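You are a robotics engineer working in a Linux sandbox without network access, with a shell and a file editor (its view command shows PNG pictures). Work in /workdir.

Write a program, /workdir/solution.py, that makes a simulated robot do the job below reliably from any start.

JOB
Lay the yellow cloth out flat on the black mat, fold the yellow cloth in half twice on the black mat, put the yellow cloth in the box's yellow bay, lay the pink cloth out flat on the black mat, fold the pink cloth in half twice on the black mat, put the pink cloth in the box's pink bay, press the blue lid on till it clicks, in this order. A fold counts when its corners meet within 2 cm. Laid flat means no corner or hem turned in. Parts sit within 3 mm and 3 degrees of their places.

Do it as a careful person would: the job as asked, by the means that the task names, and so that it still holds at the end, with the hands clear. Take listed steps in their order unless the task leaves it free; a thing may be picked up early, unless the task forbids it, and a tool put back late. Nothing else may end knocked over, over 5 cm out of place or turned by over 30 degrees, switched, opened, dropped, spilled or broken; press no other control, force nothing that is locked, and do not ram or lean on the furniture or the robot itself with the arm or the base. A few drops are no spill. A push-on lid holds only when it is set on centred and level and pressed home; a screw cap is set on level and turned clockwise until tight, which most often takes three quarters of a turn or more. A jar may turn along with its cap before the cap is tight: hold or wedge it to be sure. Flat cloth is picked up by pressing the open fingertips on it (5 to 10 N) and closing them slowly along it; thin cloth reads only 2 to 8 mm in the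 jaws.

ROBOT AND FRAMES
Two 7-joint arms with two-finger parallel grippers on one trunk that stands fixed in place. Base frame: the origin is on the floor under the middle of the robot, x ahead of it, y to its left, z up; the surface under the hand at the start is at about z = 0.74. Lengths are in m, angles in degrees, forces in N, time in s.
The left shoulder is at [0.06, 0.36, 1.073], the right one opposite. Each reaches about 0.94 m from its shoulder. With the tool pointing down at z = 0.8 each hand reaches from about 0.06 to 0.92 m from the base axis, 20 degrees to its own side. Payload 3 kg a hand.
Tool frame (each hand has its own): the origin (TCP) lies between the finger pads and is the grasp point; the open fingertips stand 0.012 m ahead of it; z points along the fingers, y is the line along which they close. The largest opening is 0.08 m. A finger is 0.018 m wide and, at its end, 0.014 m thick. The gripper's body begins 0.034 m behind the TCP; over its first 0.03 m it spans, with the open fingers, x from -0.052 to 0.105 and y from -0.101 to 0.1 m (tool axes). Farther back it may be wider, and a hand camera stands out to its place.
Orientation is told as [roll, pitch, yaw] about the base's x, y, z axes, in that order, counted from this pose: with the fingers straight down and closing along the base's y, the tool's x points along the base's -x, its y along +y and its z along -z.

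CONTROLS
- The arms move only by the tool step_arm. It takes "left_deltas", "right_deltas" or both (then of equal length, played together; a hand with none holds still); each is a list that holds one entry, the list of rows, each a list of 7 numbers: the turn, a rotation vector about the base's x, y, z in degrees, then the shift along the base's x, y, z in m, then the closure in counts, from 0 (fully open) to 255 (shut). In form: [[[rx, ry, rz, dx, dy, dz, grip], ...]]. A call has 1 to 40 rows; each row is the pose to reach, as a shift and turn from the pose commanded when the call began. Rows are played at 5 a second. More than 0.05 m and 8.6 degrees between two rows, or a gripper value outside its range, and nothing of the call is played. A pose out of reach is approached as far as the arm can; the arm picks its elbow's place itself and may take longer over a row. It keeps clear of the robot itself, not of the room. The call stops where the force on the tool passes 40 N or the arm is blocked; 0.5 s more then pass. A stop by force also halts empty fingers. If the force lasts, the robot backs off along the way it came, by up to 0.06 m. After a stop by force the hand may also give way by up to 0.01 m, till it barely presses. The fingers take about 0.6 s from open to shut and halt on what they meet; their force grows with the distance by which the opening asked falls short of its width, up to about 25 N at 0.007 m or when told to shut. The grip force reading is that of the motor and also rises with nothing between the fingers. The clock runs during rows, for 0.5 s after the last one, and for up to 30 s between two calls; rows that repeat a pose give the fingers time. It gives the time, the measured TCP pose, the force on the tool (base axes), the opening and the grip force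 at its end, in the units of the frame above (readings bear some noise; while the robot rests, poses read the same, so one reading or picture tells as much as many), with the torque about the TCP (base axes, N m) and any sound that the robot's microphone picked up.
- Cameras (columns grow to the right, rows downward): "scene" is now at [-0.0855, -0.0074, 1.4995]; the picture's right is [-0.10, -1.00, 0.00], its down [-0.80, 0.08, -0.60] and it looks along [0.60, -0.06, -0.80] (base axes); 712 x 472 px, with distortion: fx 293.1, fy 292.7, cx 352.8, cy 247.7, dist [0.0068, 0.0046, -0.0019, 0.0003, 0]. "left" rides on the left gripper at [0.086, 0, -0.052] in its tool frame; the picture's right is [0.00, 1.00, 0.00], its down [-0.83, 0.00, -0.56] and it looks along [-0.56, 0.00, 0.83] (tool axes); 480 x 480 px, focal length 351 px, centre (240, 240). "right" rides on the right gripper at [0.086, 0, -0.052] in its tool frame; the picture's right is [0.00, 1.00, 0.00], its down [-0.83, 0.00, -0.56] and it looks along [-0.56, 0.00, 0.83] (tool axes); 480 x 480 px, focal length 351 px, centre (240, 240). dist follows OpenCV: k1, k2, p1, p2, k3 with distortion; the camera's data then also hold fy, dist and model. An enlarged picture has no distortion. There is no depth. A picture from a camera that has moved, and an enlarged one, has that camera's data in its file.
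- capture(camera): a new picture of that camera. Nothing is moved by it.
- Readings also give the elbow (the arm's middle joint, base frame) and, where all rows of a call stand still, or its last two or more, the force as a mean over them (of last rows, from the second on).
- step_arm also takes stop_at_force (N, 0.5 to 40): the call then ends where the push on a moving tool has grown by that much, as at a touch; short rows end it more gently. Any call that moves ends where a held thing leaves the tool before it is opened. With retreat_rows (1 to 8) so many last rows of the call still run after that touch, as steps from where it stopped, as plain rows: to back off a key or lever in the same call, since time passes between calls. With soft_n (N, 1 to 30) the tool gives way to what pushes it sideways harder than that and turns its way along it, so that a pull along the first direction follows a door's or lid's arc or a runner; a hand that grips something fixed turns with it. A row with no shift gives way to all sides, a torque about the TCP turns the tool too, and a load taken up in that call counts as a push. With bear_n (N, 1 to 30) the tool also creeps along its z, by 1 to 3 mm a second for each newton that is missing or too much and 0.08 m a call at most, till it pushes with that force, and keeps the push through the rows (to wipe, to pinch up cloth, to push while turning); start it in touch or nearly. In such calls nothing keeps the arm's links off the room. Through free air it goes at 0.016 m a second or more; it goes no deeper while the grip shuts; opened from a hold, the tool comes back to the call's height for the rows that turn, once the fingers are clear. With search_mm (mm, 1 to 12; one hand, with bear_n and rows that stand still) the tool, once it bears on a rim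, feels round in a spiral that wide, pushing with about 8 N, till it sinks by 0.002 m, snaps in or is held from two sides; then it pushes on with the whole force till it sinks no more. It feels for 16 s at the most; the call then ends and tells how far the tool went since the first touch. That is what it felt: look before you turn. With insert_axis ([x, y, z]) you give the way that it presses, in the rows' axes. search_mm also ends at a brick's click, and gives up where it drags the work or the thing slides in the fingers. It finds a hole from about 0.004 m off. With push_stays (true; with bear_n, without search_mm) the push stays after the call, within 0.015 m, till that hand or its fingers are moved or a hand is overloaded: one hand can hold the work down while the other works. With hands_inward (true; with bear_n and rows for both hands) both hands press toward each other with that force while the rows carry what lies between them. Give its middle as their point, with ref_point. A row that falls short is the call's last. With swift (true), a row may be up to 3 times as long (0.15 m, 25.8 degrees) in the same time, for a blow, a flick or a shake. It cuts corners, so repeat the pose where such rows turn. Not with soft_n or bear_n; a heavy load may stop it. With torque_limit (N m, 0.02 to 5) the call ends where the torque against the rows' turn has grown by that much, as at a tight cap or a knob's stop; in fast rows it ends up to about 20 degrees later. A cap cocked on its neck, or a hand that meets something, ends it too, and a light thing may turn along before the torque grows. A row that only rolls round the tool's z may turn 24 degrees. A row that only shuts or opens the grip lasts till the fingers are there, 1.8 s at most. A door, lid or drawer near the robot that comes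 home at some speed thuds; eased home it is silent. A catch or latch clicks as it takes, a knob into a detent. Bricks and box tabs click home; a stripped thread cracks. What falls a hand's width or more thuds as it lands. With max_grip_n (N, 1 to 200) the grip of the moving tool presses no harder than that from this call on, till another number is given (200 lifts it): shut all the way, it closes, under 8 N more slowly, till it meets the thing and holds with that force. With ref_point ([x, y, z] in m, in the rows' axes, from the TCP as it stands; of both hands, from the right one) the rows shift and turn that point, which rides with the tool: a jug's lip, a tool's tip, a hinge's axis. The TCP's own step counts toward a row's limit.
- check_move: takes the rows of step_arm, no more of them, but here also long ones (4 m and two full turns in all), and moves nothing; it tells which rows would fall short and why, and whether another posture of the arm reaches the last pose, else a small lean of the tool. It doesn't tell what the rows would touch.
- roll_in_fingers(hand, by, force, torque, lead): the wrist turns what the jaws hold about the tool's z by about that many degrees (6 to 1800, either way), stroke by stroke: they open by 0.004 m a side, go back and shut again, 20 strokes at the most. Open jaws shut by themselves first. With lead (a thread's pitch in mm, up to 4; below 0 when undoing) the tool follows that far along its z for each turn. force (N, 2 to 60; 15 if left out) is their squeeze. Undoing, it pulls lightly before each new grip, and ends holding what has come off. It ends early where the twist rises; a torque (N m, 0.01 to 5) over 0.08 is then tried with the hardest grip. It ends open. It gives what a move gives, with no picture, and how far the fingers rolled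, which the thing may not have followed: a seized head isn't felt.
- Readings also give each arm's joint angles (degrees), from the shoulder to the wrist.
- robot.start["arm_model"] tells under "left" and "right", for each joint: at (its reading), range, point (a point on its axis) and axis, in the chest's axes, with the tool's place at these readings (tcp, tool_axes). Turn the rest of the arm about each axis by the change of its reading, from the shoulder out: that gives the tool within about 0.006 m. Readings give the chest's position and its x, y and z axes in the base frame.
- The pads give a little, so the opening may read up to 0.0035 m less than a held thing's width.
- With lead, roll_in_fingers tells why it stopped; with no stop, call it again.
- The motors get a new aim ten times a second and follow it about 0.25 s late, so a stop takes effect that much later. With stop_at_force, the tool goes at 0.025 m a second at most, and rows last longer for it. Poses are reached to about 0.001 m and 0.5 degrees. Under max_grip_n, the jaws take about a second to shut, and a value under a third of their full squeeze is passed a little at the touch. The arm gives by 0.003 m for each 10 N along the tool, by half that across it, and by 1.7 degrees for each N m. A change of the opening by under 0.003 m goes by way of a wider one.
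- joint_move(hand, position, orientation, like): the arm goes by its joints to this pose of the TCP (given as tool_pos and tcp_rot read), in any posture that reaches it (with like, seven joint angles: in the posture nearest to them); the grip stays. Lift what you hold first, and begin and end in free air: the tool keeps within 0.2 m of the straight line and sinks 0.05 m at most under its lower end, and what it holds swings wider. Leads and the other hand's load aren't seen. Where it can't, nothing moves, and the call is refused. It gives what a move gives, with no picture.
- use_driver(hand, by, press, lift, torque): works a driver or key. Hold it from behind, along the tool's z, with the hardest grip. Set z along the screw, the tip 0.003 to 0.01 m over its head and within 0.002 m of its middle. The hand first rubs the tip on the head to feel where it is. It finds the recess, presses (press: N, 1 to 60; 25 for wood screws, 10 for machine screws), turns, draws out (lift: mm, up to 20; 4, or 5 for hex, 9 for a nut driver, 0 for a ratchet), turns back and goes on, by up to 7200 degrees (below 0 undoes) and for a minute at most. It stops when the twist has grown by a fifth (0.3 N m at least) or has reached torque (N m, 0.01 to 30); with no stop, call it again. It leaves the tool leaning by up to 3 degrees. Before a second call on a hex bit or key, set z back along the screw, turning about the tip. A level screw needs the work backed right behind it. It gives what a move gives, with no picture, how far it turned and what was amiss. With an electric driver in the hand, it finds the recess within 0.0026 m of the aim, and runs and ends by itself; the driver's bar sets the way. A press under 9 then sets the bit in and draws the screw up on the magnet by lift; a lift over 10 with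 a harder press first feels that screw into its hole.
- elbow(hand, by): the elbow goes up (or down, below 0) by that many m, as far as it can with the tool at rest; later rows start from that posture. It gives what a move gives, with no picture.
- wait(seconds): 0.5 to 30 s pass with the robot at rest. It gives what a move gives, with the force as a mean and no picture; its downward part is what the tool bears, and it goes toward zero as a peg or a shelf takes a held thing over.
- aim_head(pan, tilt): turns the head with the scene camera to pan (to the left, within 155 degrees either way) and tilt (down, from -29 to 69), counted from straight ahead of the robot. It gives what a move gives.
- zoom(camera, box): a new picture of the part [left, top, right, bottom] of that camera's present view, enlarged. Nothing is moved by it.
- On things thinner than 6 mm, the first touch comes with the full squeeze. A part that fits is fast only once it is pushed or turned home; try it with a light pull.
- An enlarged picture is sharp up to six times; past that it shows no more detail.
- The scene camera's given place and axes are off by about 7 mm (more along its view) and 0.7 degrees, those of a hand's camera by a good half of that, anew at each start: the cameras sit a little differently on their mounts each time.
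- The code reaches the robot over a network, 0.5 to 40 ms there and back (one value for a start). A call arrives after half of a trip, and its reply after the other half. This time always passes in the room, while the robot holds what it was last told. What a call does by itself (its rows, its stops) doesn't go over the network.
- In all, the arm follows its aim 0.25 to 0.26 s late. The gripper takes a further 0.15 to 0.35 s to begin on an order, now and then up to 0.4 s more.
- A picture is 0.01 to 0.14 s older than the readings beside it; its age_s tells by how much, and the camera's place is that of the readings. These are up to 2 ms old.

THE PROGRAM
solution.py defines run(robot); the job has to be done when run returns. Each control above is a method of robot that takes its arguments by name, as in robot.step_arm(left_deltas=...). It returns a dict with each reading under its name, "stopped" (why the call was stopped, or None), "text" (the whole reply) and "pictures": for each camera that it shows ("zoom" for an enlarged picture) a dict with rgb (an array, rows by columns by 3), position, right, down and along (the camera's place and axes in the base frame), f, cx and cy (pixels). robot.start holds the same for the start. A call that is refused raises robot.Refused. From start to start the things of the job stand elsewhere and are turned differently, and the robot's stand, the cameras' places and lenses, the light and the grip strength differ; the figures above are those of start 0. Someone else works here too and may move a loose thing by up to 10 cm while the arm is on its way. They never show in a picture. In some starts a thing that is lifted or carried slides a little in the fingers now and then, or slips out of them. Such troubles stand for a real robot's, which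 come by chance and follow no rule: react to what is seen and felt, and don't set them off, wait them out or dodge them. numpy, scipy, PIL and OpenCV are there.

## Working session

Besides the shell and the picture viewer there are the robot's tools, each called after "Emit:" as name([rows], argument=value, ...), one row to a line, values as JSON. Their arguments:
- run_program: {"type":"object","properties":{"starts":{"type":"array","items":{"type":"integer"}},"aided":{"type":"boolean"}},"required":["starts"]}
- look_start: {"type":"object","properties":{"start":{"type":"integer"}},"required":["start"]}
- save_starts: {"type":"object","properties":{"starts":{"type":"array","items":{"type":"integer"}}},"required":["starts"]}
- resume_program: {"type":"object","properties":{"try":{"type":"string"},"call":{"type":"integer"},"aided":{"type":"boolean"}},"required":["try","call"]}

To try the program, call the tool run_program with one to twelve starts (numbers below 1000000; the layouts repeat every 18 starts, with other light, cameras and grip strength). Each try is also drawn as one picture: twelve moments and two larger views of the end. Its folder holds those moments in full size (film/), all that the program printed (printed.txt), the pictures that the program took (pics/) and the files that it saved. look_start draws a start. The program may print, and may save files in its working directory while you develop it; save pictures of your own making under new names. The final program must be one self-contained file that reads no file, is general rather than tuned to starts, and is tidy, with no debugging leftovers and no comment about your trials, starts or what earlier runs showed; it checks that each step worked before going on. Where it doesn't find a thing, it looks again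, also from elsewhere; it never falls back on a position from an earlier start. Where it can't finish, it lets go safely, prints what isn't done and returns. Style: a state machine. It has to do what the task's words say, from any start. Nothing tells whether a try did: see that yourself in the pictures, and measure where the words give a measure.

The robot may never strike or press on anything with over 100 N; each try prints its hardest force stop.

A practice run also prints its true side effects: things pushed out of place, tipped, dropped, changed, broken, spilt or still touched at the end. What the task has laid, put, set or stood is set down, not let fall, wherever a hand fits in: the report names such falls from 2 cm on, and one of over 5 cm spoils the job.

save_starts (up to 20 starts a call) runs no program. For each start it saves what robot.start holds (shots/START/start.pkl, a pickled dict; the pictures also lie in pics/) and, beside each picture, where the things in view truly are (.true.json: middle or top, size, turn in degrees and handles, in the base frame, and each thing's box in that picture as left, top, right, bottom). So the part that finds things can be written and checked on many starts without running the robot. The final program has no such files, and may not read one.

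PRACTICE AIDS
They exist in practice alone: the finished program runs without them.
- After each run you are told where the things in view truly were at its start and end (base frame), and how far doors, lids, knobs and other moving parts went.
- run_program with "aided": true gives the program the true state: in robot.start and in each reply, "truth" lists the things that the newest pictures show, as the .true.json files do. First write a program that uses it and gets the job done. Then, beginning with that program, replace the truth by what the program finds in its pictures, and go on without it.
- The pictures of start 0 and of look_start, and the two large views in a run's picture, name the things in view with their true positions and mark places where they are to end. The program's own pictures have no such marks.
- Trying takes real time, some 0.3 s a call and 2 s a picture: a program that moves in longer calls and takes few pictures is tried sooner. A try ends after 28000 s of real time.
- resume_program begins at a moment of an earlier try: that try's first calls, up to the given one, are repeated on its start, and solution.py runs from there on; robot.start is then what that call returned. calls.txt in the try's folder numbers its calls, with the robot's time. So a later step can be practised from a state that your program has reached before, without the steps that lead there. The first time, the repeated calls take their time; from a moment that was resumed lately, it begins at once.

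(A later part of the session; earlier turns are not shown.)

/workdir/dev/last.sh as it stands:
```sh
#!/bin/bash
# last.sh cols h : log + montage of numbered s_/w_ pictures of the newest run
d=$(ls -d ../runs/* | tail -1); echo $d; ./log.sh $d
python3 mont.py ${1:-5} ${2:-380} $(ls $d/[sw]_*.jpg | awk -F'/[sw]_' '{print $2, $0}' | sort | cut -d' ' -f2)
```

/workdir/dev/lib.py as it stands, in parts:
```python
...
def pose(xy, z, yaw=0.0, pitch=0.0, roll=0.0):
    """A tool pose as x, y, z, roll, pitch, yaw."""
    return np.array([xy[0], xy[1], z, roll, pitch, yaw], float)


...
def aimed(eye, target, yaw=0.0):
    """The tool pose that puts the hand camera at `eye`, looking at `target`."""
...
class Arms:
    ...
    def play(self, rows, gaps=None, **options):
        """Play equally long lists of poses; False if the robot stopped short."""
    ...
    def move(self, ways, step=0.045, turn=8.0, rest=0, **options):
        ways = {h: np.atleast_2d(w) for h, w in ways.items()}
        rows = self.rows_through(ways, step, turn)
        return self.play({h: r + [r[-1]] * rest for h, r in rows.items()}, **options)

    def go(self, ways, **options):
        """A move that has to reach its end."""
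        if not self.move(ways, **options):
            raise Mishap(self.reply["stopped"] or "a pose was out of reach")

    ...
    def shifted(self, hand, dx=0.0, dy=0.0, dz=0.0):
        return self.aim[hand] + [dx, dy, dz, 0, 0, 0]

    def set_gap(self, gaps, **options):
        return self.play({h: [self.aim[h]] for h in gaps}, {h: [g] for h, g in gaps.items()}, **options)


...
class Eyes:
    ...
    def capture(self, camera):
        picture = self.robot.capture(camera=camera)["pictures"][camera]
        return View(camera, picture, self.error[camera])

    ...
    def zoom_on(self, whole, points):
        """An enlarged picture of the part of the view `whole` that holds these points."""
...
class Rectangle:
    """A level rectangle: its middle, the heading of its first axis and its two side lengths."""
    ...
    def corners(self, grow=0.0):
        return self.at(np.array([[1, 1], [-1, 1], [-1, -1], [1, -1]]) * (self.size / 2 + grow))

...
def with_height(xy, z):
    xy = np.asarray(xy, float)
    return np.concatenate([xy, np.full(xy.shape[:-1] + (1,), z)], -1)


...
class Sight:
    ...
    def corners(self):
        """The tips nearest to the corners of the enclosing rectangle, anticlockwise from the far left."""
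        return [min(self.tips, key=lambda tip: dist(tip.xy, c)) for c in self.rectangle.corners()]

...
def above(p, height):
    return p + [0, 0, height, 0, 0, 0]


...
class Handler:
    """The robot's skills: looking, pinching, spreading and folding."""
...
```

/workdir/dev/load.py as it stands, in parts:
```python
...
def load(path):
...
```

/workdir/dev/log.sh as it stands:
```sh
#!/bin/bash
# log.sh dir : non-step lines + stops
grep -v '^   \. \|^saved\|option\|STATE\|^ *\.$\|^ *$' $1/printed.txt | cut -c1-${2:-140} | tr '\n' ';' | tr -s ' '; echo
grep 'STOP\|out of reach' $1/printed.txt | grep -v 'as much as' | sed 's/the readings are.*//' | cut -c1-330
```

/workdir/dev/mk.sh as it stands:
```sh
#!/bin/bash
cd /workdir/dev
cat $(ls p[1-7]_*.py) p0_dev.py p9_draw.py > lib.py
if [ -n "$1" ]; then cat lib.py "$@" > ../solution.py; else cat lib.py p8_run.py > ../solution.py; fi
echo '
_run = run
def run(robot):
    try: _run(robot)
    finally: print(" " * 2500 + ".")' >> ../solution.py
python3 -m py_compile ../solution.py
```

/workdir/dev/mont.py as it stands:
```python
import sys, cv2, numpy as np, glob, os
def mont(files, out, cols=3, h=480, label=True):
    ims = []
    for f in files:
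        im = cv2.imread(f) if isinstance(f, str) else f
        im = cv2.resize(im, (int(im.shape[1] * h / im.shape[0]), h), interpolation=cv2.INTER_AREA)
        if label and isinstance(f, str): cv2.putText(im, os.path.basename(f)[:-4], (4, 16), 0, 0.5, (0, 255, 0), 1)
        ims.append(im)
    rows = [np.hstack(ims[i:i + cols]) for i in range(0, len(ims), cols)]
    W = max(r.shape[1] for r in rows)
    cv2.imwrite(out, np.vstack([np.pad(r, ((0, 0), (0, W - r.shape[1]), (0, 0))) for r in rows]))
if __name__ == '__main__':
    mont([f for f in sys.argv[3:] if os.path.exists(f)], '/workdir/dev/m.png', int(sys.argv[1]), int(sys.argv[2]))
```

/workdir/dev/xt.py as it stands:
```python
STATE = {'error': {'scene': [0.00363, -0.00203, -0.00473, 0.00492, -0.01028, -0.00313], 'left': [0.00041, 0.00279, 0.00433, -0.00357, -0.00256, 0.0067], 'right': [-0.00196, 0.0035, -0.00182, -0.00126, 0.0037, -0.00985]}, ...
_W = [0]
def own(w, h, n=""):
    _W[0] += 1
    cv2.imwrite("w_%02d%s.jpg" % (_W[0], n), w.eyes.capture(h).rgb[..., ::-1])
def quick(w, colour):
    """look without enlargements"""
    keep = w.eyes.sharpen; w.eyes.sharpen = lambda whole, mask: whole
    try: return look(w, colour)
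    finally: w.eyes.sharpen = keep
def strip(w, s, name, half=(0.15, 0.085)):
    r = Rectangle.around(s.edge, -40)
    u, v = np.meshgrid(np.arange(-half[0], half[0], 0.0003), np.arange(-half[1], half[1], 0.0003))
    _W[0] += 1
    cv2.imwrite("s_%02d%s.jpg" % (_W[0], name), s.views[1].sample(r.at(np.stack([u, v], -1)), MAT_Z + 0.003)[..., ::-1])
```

Emit:
run_program(starts=[3,4])

```text
start 3: the program ran to its end; ended at 42 s after 37 calls; force stops 0; side effects: none; picture: runs/039_start3/film.png
truly, at the start (base frame, m): yellow cloth middle [0.513, 0.248, 0.76]; black mat top [0.595, -0.03, 0.742], turned -90.0 degrees; box's yellow bay top [0.517, -0.305, 0.744], turned -90.0 degrees; pink cloth middle [0.773, 0.309, 0.759]; box's pink bay top [0.692, -0.305, 0.744], turned -90.0 degrees; blue lid middle [0.615, -0.546, 0.757], turned -101.0 degrees; grey wipe box middle [0.605, -0.305, 0.76], turned -90.0 degrees; folded work t-shirt middle [0.625, 0.628, 0.769], turned -89.0 degrees; folded work t-shirt middle [0.621, 0.618, 0.749], turned -91.0 degrees
truly, at the end (base frame, m): yellow cloth middle [0.513, 0.248, 0.76]; black mat top [0.595, -0.03, 0.742], turned -90.0 degrees; box's yellow bay top [0.518, -0.305, 0.744], turned -90.0 degrees; pink cloth middle [0.773, 0.309, 0.759]; box's pink bay top [0.693, -0.305, 0.744], turned -90.0 degrees; blue lid middle [0.606, -0.303, 0.794], turned -90.0 degrees; grey wipe box middle [0.605, -0.305, 0.76], turned -90.0 degrees; folded work t-shirt middle [0.625, 0.628, 0.769], turned -89.0 degrees; folded work t-shirt middle [0.621, 0.618, 0.749], turned -91.0 degrees
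                                                                                                                                                                                                                                                                                                                                                                                                                                                                                                                                                                                                                                                                                                                                                                                                                                                                                                                                                                                                                                                                                                                                                                                                                                                                                                                                                                                                                                                                                                                                                                                                                                                                                                                                                                                                                                                                                                                                                                                                                                                                                                                                                                                                                                                                                                                                                                                                                                                                                                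                                                                                                  .

start 4: the program ran to its end; ended at 43 s after 37 calls; force stops 0; side effects: none; picture: runs/039_start4/film.png
truly, at the start (base frame, m): yellow cloth middle [0.571, 0.36, 0.76]; black mat top [0.645, 0.07, 0.742], turned -90.0 degrees; box's yellow bay top [0.567, -0.205, 0.744], turned -90.0 degrees; pink cloth middle [0.795, 0.372, 0.757]; box's pink bay top [0.742, -0.205, 0.744], turned -90.0 degrees; blue lid middle [0.743, -0.412, 0.757], turned -85.0 degrees; grey wipe box middle [0.655, -0.205, 0.76], turned -90.0 degrees
truly, at the end (base frame, m): yellow cloth middle [0.571, 0.36, 0.76]; black mat top [0.645, 0.07, 0.742], turned -90.0 degrees; box's yellow bay top [0.568, -0.205, 0.744], turned -90.0 degrees; pink cloth middle [0.795, 0.372, 0.757]; box's pink bay top [0.743, -0.205, 0.744], turned -90.0 degrees; blue lid middle [0.656, -0.206, 0.794], turned -90.0 degrees; grey wipe box middle [0.655, -0.205, 0.76], turned -90.0 degrees; folded work t-shirt middle [0.675, 0.728, 0.769], turned -89.0 degrees
                                                                                                                                                                                                                                                                                                                                                                                                                                                                                                                                                                                                                                                                                                                                                                                                                                                                                                                                                                                                                                                                                                                                                                                                                                                                     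                                                                                                                                                                                                                                                                                                                                                                                                                                                                                                                                                                                                                                                                                                                                                                                                                                                                                                                                                                                                                                                                                                                                                                                                                                                                                                                             .
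```

```bash
cd /workdir/dev; ./last.sh 3 440; grep -A14 "^touch" ../runs/039_start4/printed.txt | sed 's/L \[.*g[0-9]* R/R/' | cut -c1-260; ./log.sh ../runs/039_start3
```

```text
../runs/039_start4
calib mat [0.6453 0.0687 0.0043 0.3073] rms 0.33 [100, 100, 100, 100, 100] [2.6, -10.0, -3.2, -0.1, -9.5, -1.9, -0.0, 1.5, 0.5, -6.7, 5.3, -;spot 0.7346;outline [0.6532, -0.2049] 0.2744 [0.3435, 0.171] [24, 24, 24, 17];outline [0.7436, -0.4133] 5.2793 [0.3508, 0.1767] [24, 24, 24, 24];touch [ 0.7441 -0.4123 0.7626 0. 0.4 5.4 ];10 s: [16.1, 35.1, -1.5, 111.6, -0.4, 33.4, 15.3];right_elbow: [0.2993, -0.2907, 1.2862];right joints allow a turn about the tool's z of: [130.0, -260.0];chest position: [-0.0001, -0.0001, 1.0731];chest axes: [[1.0, 0.0, 0.0002], [0.0, 1.0, -0.0001], [-0.0002, 0.0001, 1.0]];head pan, tilt: [-0.2, 45.9];20 ngles: [15.9, 35.2, -1.4, 111.6, -0.2, 33.2, 15.2];right_elbow: [0.2993, -0.2907, 1.2862];right joints allow a turn about the tool's z of: [130.0, -260.0];chest position: [-0.0004, 0.0, 1.0731];chest axes: [[1.0, 0.0, 0.0005], [0.0, 1.0, -0.0002], [-0.0005, 0.0002, 1.0]];head pan, tilt: [-0.2, 45.9];30 es: [15.8, 35.2, -1.3, 111.7, -0.1, 32.8, 15.0];right_elbow: [0.2999, -0.2957, 1.2821];right joints allow a turn about the tool's z of: [130.0, -260.0];chest position: [-0.0009, 0.0002, 1.0731];chest axes: [[1.0, 0.0, 0.0008], [0.0, 1.0, -0.0002], [-0.0008, 0.0002, 1.0]];head pan, tilt: [-0.2, 45.9];outline [0.6552, -0.2088] 0.212 [0.353, 0.1772] [15, 24, 14, 24];outline [0.6551, -0.2088] 0.2117 [0.3472, 0.1742] [13, 24, 14, 24];
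   . t=11.5 r12 L [0.452, 0.48, 1.081] [0, 0, 0] F[-1, 0, 0] w0.0800 g0 R [0.698, -0.202, 1.052] [1, 33, 0] F[0, 1, 0] w0.0801 g0 {'swift': True}  right hand out of reach, approached as far as the arm can: row 4 (row 4: the arm is stretched; short by 0.006 m and 1.0 degrees)
touch [ 0.7441 -0.4123  0.7626  0.      0.4     5.4   ]
   . t=20.1 r19 R [0.745, -0.412, 0.765] [0, 0, 5] F[0, 0, 0] w0.0600 g0  
   . t=21.4 r20 R [0.745, -0.413, 0.765] [0, 0, 5] F[0, 1, 0] w0.0200 g27  
   . t=22.3 r21 R [0.745, -0.412, 0.765] [0, 0, 5] F[-1, -1, 2] w0.0200 g27  
   . t=24.2 r23 R [0.745, -0.413, 0.834] [0, 0, 5] F[0, 1, -2] w0.0200 g27  
   . t=27.2 r26 R [0.655, -0.206, 0.817] [0, 0, 0] F[0, -1, -2] w0.0200 g28  
   . t=30.1 r28 R [0.656, -0.206, 0.818] [0, 0, 0] F[0, -1, -2] w0.0200 g28 {'swift': True} 
   . t=31.6 r31 R [0.656, -0.207, 0.805] [0, 0, 0] F[0, 0, -2] w0.0200 g26 {'stop_at_force': 6} STOP:stopped in row 5 (right hand): the force on the tool changed by as much as was asked; the commanded pose now lies on the row's line, as far along as t
   . t=33.4 r33 R [0.657, -0.206, 0.802] [-1, 0, 0] F[-1, 1, 7] w0.0197 g27 {'bear_n': 10} 
10 s: [16.1, 35.1, -1.5, 111.6, -0.4, 33.4, 15.3]
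right_elbow: [0.2993, -0.2907, 1.2862]
right joints allow a turn about the tool's z of: [130.0, -260.0]
chest position: [-0.0001, -0.0001, 1.0731]
chest axes: [[1.0, 0.0, 0.0002], [0.0, 1.0, -0.0001], [-0.0002, 0.0001, 1.0]]
head pan, tilt: [-0.2, 45.9]
calib mat [ 0.5943 -0.0299 0.0017 0.3098] rms 0.17 [100, 99, 100, 100, 100] [6.5, 9.7, 1.1, 0.6, 4.0, 9.0, -0.7, -3.9, -0.4, -0.7, 4.5, -2;spot 0.6761;outline [0.6043, -0.3046] 0.1602 [0.3461, 0.1723] [24, 24, 24, 24];outline [0.6141, -0.5464] -10.4543 [0.3528, 0.178] [22, 24, 24, 21];touch [ 0.6142 -0.5472 0.7624 0. 0.3 -10.5 ];10 angles: [15.8, 26.7, -9.1, 127.0, 9.0, 26.7, -0.6];right_elbow: [0.2722, -0.3153, 1.318];right joints allow a turn about the tool's z of: [150.0, -250.0];chest position: [-0.0003, 0.0, 1.0728];chest axes: [[1.0, 0.0, 0.0002], [0.0, 1.0, -0.0001], [-0.0002, 0.0001, 1.0]];head pan, tilt: [-9.3, 48.7];20 les: [14.7, 27.3, -8.0, 126.8, 10.3, 26.0, -1.9];right_elbow: [0.2702, -0.317, 1.3134];right joints allow a turn about the tool's z of: [150.0, -250.0];chest position: [-0.0006, 0.0001, 1.0728];chest axes: [[1.0, 0.0, 0.0005], [0.0, 1.0, -0.0002], [-0.0005, 0.0002, 1.0]];head pan, tilt: [-9.3, 48.7];30 les: [14.8, 27.4, -8.1, 126.9, 10.1, 25.5, -1.7];right_elbow: [0.2722, -0.3125, 1.317];right joints allow a turn about the tool's z of: [150.0, -250.0];chest position: [-0.0008, 0.0004, 1.0729];chest axes: [[1.0, 0.0, 0.0008], [0.0, 1.0, -0.0003], [-0.0008, 0.0003, 1.0]];head pan, tilt: [-9.3, 48.7];outline [0.6049, -0.302] 0.1503 [0.3562, 0.1787] [15, 24, 15, 24];outline [0.6048, -0.302] 0.1536 [0.3501, 0.1757] [20, 24, 15, 24];
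```

View /workdir/dev/m.png

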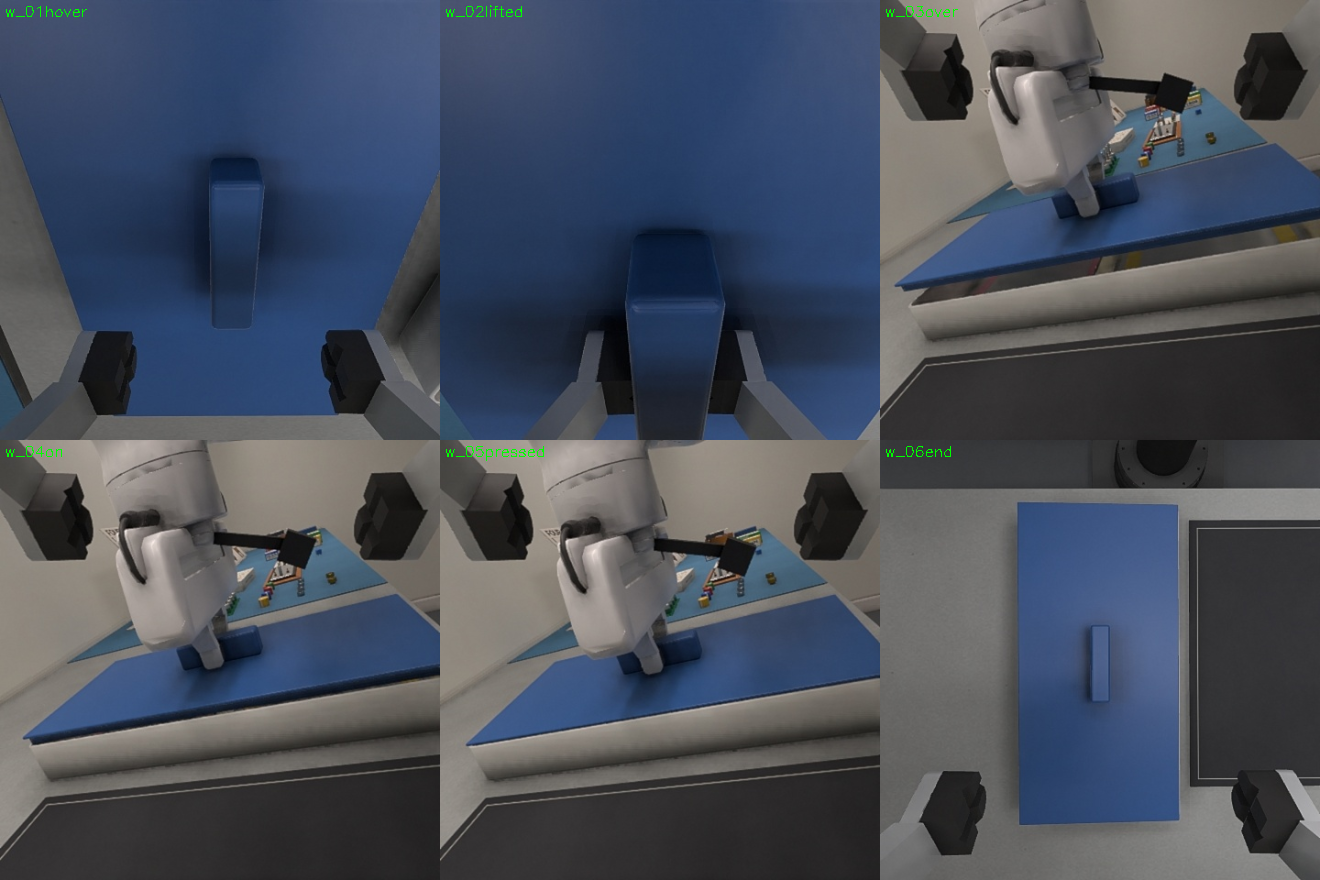

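```bash
cd /workdir/dev; for s in 3 4; do grep -i "^   \. .*\(bear_n\|stop_at\)\|click\|sound" ../runs/039_start$s/printed.txt | sed 's/L \[.*g[0-9]* R/R/; s/stopped in row.*the row.s line//' | cut -c1-260; done; python3 - <<'E'
import pickle
st=pickle.load(open('../shots/0/start.pkl','rb')); print([k for k in st if not k.startswith(('left','right'))])
E
```

```text
   . t=19.7 r19 R [0.614, -0.547, 0.762] [0, 0, -10] F[0, -1, 0] w0.0599 g0 {'stop_at_force': 3} STOP:, as far along as t
   . t=31.7 r31 R [0.604, -0.303, 0.806] [0, 0, 0] F[0, 0, -2] w0.0201 g26 {'stop_at_force': 6} STOP:, as far along as t
   . t=33.4 r33 R [0.605, -0.303, 0.806] [0, 0, 0] F[-3, -1, 4] w0.0201 g25 {'bear_n': 10} 
   . t=35.1 r34 R [0.606, -0.304, 0.802] [1, 0, 0] F[-5, 0, 18] w0.0201 g25 {'bear_n': 20} 
   . t=36.8 r36 R [0.606, -0.304, 0.802] [1, -1, 0] F[-8, -1, 29] w0.0201 g24 {'bear_n': 30} 
   . t=19.3 r19 R [0.744, -0.412, 0.763] [0, 0, 5] F[0, 0, 0] w0.0600 g0 {'stop_at_force': 3} STOP:, as far along as t
   . t=31.6 r31 R [0.656, -0.207, 0.805] [0, 0, 0] F[0, 0, -2] w0.0200 g26 {'stop_at_force': 6} STOP:, as far along as t
   . t=33.4 r33 R [0.657, -0.206, 0.802] [-1, 0, 0] F[-1, 1, 7] w0.0197 g27 {'bear_n': 10} 
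   . t=35.1 r34 R [0.657, -0.206, 0.801] [-1, 0, 0] F[-5, 2, 19] w0.0201 g28 {'bear_n': 20} 
   . t=36.8 r36 R [0.657, -0.206, 0.801] [-1, 0, 0] F[-10, 0, 27] w0.0202 g27 {'bear_n': 30} 
['stopped', 'text', 'time_s', 'chest position', 'chest axes', 'head pan, tilt', 'pictures', 'arm_model']
```

```bash
cd /workdir/dev; grep -n "capture\|zoom" ../runs/039_start3/calls.txt | tail -5 | tr '\n' ' '; cat > e29.py <<'E'

def run(robot):
    w = Handler(robot); arms = w.arms; h = "right"; arms.gap[h] = 0.0
    def show():
        r = arms.reply; print({k: v for k, v in r.items() if not k.startswith(("left", "chest", "head", "text", "pictures", "right_j", "right_e", "right j"))}, [l for l in r["text"].split("\n") if not l.startswith(("left", "right", "chest", "head", "time"))])
    for n in (10, 20, 30):
        arms.play({h: [arms.aim[h]] * 6}, bear_n=n); show()
    arms.move({h: arms.shifted(h, dz=-0.016)}, step=0.002); show()
    arms.move({h: arms.shifted(h, dz=0.02)}, step=0.002); show()
E
./mk.sh e29.py
```

```text
26:26 30.3 s zoom 28:28 31.7 s zoom 32:32 36.8 s zoom 36:36 42.3 s capture 37:37 42.3 s capture 
```

Emit:
resume_program(try="039_start3", call=28)

```text
start 3: the program ran to its end; ended at 41 s after 5 calls; force stops 1, the hardest at 42 N; side effects: wipe lid is still touched; picture: runs/040_start3/film.png
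truly, at the start (base frame, m): yellow cloth middle [0.513, 0.248, 0.76]; black mat top [0.595, -0.03, 0.742], turned -90.0 degrees; box's yellow bay top [0.517, -0.305, 0.744], turned -90.0 degrees; pink cloth middle [0.773, 0.309, 0.759]; box's pink bay top [0.692, -0.305, 0.744], turned -90.0 degrees; blue lid middle [0.615, -0.546, 0.757], turned -101.0 degrees; grey wipe box middle [0.605, -0.305, 0.76], turned -90.0 degrees; folded work t-shirt middle [0.625, 0.628, 0.769], turned -89.0 degrees; folded work t-shirt middle [0.621, 0.618, 0.749], turned -91.0 degrees
truly, at the end (base frame, m): yellow cloth middle [0.513, 0.248, 0.76]; black mat top [0.595, -0.03, 0.742], turned -90.0 degrees; pink cloth middle [0.773, 0.309, 0.759]; blue lid middle [0.606, -0.304, 0.814], turned -90.0 degrees; grey wipe box middle [0.605, -0.305, 0.76], turned -90.0 degrees; yellow knob middle [0.615, -0.715, 0.749], turned -160.0 degrees; ring nut middle [0.54, -0.725, 0.744], turned -90.0 degrees
                                                                                                                                                                                                                                                                                                                                                                                                                                                                                                                                                                                                                                                                                                                                                                                                                                                                                                                                                                                                                                                                                                                                                                                                                                                                                                                                                                                                                                          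                                                                                                                                                                                                                                                                                                                                                                                                                                                                                                                                                                                                                                                                                                                                                                                                                                                                                                                                                                                                                                                                                                                                                        .
```

```bash
cd /workdir/dev; grep -v "^   \. \|^ *\.$" ../runs/040_start3/printed.txt | cut -c1-700
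```

```text
{'stopped': None, 'time_s': 33.4, 'right_tool_pos': [0.6051, -0.3045, 0.8032], 'right_tcp_rot': [1.0, -0.4, 0.1], 'right_contact_force': [-1.4, -2.0, 8.6], 'right_mean force': [-0.32, -1.8, 5.46], 'right_moment': [0.52, 0.22, 0.16], 'right_grip_width': 0.02, 'right_grip_force': 24.8} []
{'stopped': None, 'time_s': 35.1, 'right_tool_pos': [0.6053, -0.3044, 0.8029], 'right_tcp_rot': [1.0, -0.5, 0.1], 'right_contact_force': [-4.8, -2.5, 16.9], 'right_mean force': [-4.27, -2.5, 16.87], 'right_moment': [0.42, 0.1, 0.06], 'right_grip_width': 0.0202, 'right_grip_force': 24.8} []
{'stopped': None, 'time_s': 36.9, 'right_tool_pos': [0.6056, -0.3043, 0.8028], 'right_tcp_rot': [0.9, -0.7, 0.1], 'right_contact_force': [-7.9, -2.7, 27.4], 'right_mean force': [-8.34, -2.8, 26.99], 'right_moment': [0.38, 0.09, 0.12], 'right_grip_width': 0.0202, 'right_grip_force': 25.1} []
{'stopped': 'stopped in row 6 (right hand): the force on the tool passed its limit at 42 N (the readings are from after the stop); the commanded pose is now the measured one', 'time_s': 38.6, 'right_tool_pos': [0.6067, -0.3034, 0.7997], 'right_tcp_rot': [1.5, -1.1, 0.0], 'right_contact_force': [-2.3, 1.0, 2.4], 'right_moment': [0.44, 0.25, -0.03], 'right_grip_width': 0.0198, 'right_grip_force': 25.3, 'stops so far': '1, the hardest at 42 N', 'stopped in row 6 (right hand)': 'the force on the tool passed its limit at 42 N (the readings are from after the stop); the commanded pose is now the measured one'} ['stops so far: 1, the hardest at 42 N', 'stopped in row 6 (right hand): the force on th
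{'stopped': None, 'time_s': 41.3, 'right_tool_pos': [0.6068, -0.3038, 0.8192], 'right_tcp_rot': [1.0, -1.1, 0.1], 'right_contact_force': [-1.2, 0.9, -0.7], 'right_moment': [-0.02, 0.01, 0.0], 'right_grip_width': 0.0198, 'right_grip_force': 24.9, 'stops so far': '1, the hardest at 42 N'} ['stops so far: 1, the hardest at 42 N']
```

```bash
cd /workdir/dev; cat > e29.py <<'E'

def run(robot):
    w = Handler(robot); arms = w.arms; h = "right"; arms.gap[h] = 0.0
    def show():
        r = arms.reply; print({k[6:] if k.startswith("right_") else k: v for k, v in r.items() if not k.startswith(("left", "chest", "head", "text", "pictures", "right_j", "right_e", "right j", "truth", "stopped in", "right_grip"))})
    def side(n):
        v = w.eyes.capture("left"); _W[0] += 1
        z = w.eyes.zoom_on(v, with_height(Rectangle((0.43 + 0.02, -0.217), 0, (0.06, 0.02)).corners(), 0.782))
        cv2.imwrite("w_%02d%s.jpg" % (_W[0], n), z.rgb[::-1, ::-1, ::-1])
        print([(t["name"], t["centre"], t.get("tilt"), t.get("foot_top_z")) for t in w.arms.robot.capture(camera="scene").get("truth", []) if "lid" in t["name"] or "wipe box" in t["name"]])
    base = arms.aim[h].copy()
    arms.move({h: above(base, 0.012)}, rest=2)
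    arms.go({"left": aimed([0.42, -0.02, 0.83], [0.45, -0.217, 0.78], -120)}, rest=2); side("up")
    arms.move({h: pose((0.605, -0.3055), base[2] + 0.004)}, rest=3); show()
    arms.move({h: pose((0.605, -0.3055), base[2] - 0.012)}, step=0.003, stop_at_force=6); show(); side("on")
    arms.play({h: [arms.aim[h]] * 6}, bear_n=30, search_mm=3); show(); side("search")
    arms.play({h: [arms.aim[h]] * 6}, bear_n=30); show()
    arms.set_gap({h: 0.05}); arms.move({h: arms.shifted(h, dz=0.05)}); side("free")
E
./mk.sh xt.py e29.py
```

```text
(no output)
```

Emit:
resume_program(try="039_start3", call=28, aided=true)

```text
start 3: the program ran to its end; ended at 52 s after 20 calls; force stops 0; side effects: none; picture: runs/041_start3/film.png
truly, at the start (base frame, m): yellow cloth middle [0.513, 0.248, 0.76]; black mat top [0.595, -0.03, 0.742], turned -90.0 degrees; box's yellow bay top [0.517, -0.305, 0.744], turned -90.0 degrees; pink cloth middle [0.773, 0.309, 0.759]; box's pink bay top [0.692, -0.305, 0.744], turned -90.0 degrees; blue lid middle [0.615, -0.546, 0.757], turned -101.0 degrees; grey wipe box middle [0.605, -0.305, 0.76], turned -90.0 degrees; folded work t-shirt middle [0.625, 0.628, 0.769], turned -89.0 degrees; folded work t-shirt middle [0.621, 0.618, 0.749], turned -91.0 degrees
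truly, at the end (base frame, m): yellow cloth middle [0.513, 0.248, 0.76]; box's yellow bay top [0.517, -0.305, 0.744], turned -90.0 degrees; pink cloth middle [0.773, 0.309, 0.759]; blue lid middle [0.605, -0.305, 0.791], turned -90.0 degrees; grey wipe box middle [0.605, -0.305, 0.76], turned -90.0 degrees; yellow knob middle [0.615, -0.715, 0.749], turned -160.0 degrees; ring nut middle [0.54, -0.725, 0.744], turned -90.0 degrees
                                                                                                                                                                                                                                                                                                                                                                                                                                                                                                                                                                                                                                                                                                                                                                                                                                                                                                                                                                                                                                                                                                                                                                                                                                                                                                                                                                                                                                                                                                                                                                                                                                                                                                                                                                                                                                                                                                                                                                                                                                         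                                                                                                                                                                                                                                                                                                                                                                                                                                                                                                                                                         .
```

```bash
cd /workdir/dev; grep -v "^   \. \|^ *\.$" ../runs/041_start3/printed.txt | cut -c1-600; python3 mont.py 4 400 ../runs/041_start3/w_*
```

```text
[('blue lid', [0.603, -0.304, 0.809], 0, [0.791, 0.827]), ('grey wipe box', [0.605, -0.305, 0.76], 0, [0.74, 0.78])]
{'stopped': None, 'time_s': 38.6, 'tool_pos': [0.6048, -0.306, 0.8106], 'tcp_rot': [-0.3, -0.2, 0.1], 'contact_force': [-0.9, 0.8, -1.7], 'mean force': [0.2, -0.15, -2.05], 'moment': [0.02, 0.01, 0.02]}
{'stopped': "stopped in row 4 (right hand): the force on the tool changed by as much as was asked; the commanded pose now lies on the row's line, as far along as the tool got", 'time_s': 40.0, 'tool_pos': [0.605, -0.306, 0.8066], 'tcp_rot': [-0.3, -0.2, 0.1], 'contact_force': [-0.1, 0.0, 1.2], 'moment': [0.12, 0.31, -0.04]}
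[('blue lid', [0.605, -0.306, 0.797], 0, [0.779, 0.816]), ('grey wipe box', [0.605, -0.305, 0.76], 0, [0.74, 0.78])]
{'stopped': 'stopped in row 6 (right hand): it sank and bears again, or is held from two sides; the commanded pose is now the measured one', 'time_s': 47.7, 'tool_pos': [0.6049, -0.3048, 0.7991], 'tcp_rot': [0.3, 2.4, 0.1], 'contact_force': [-0.2, 0.7, 0.6], 'mean force': [0.31, -0.06, 8.64], 'moment': [-0.15, -0.17, 0.09], 'the right tool went since the first touch': [-0.0005, 0.0004, -0.0055], 'heard': 'snap'}
[('blue lid', [0.605, -0.305, 0.791], 0, [0.773, 0.808]), ('grey wipe box', [0.605, -0.305, 0.76], 0, [0.74, 0.78])]
{'stopped': None, 'time_s': 49.5, 'tool_pos': [0.6058, -0.3051, 0.7973], 'tcp_rot': [0.2, 1.9, 0.0], 'contact_force': [-8.2, -0.8, 23.9], 'mean force': [-9.18, -1.43, 22.96], 'moment': [-0.2, -0.16, -0.01]}
[('blue lid', [0.605, -0.305, 0.791], 0, [0.773, 0.808]), ('grey wipe box', [0.605, -0.305, 0.76], 0, [0.74, 0.78])]
```

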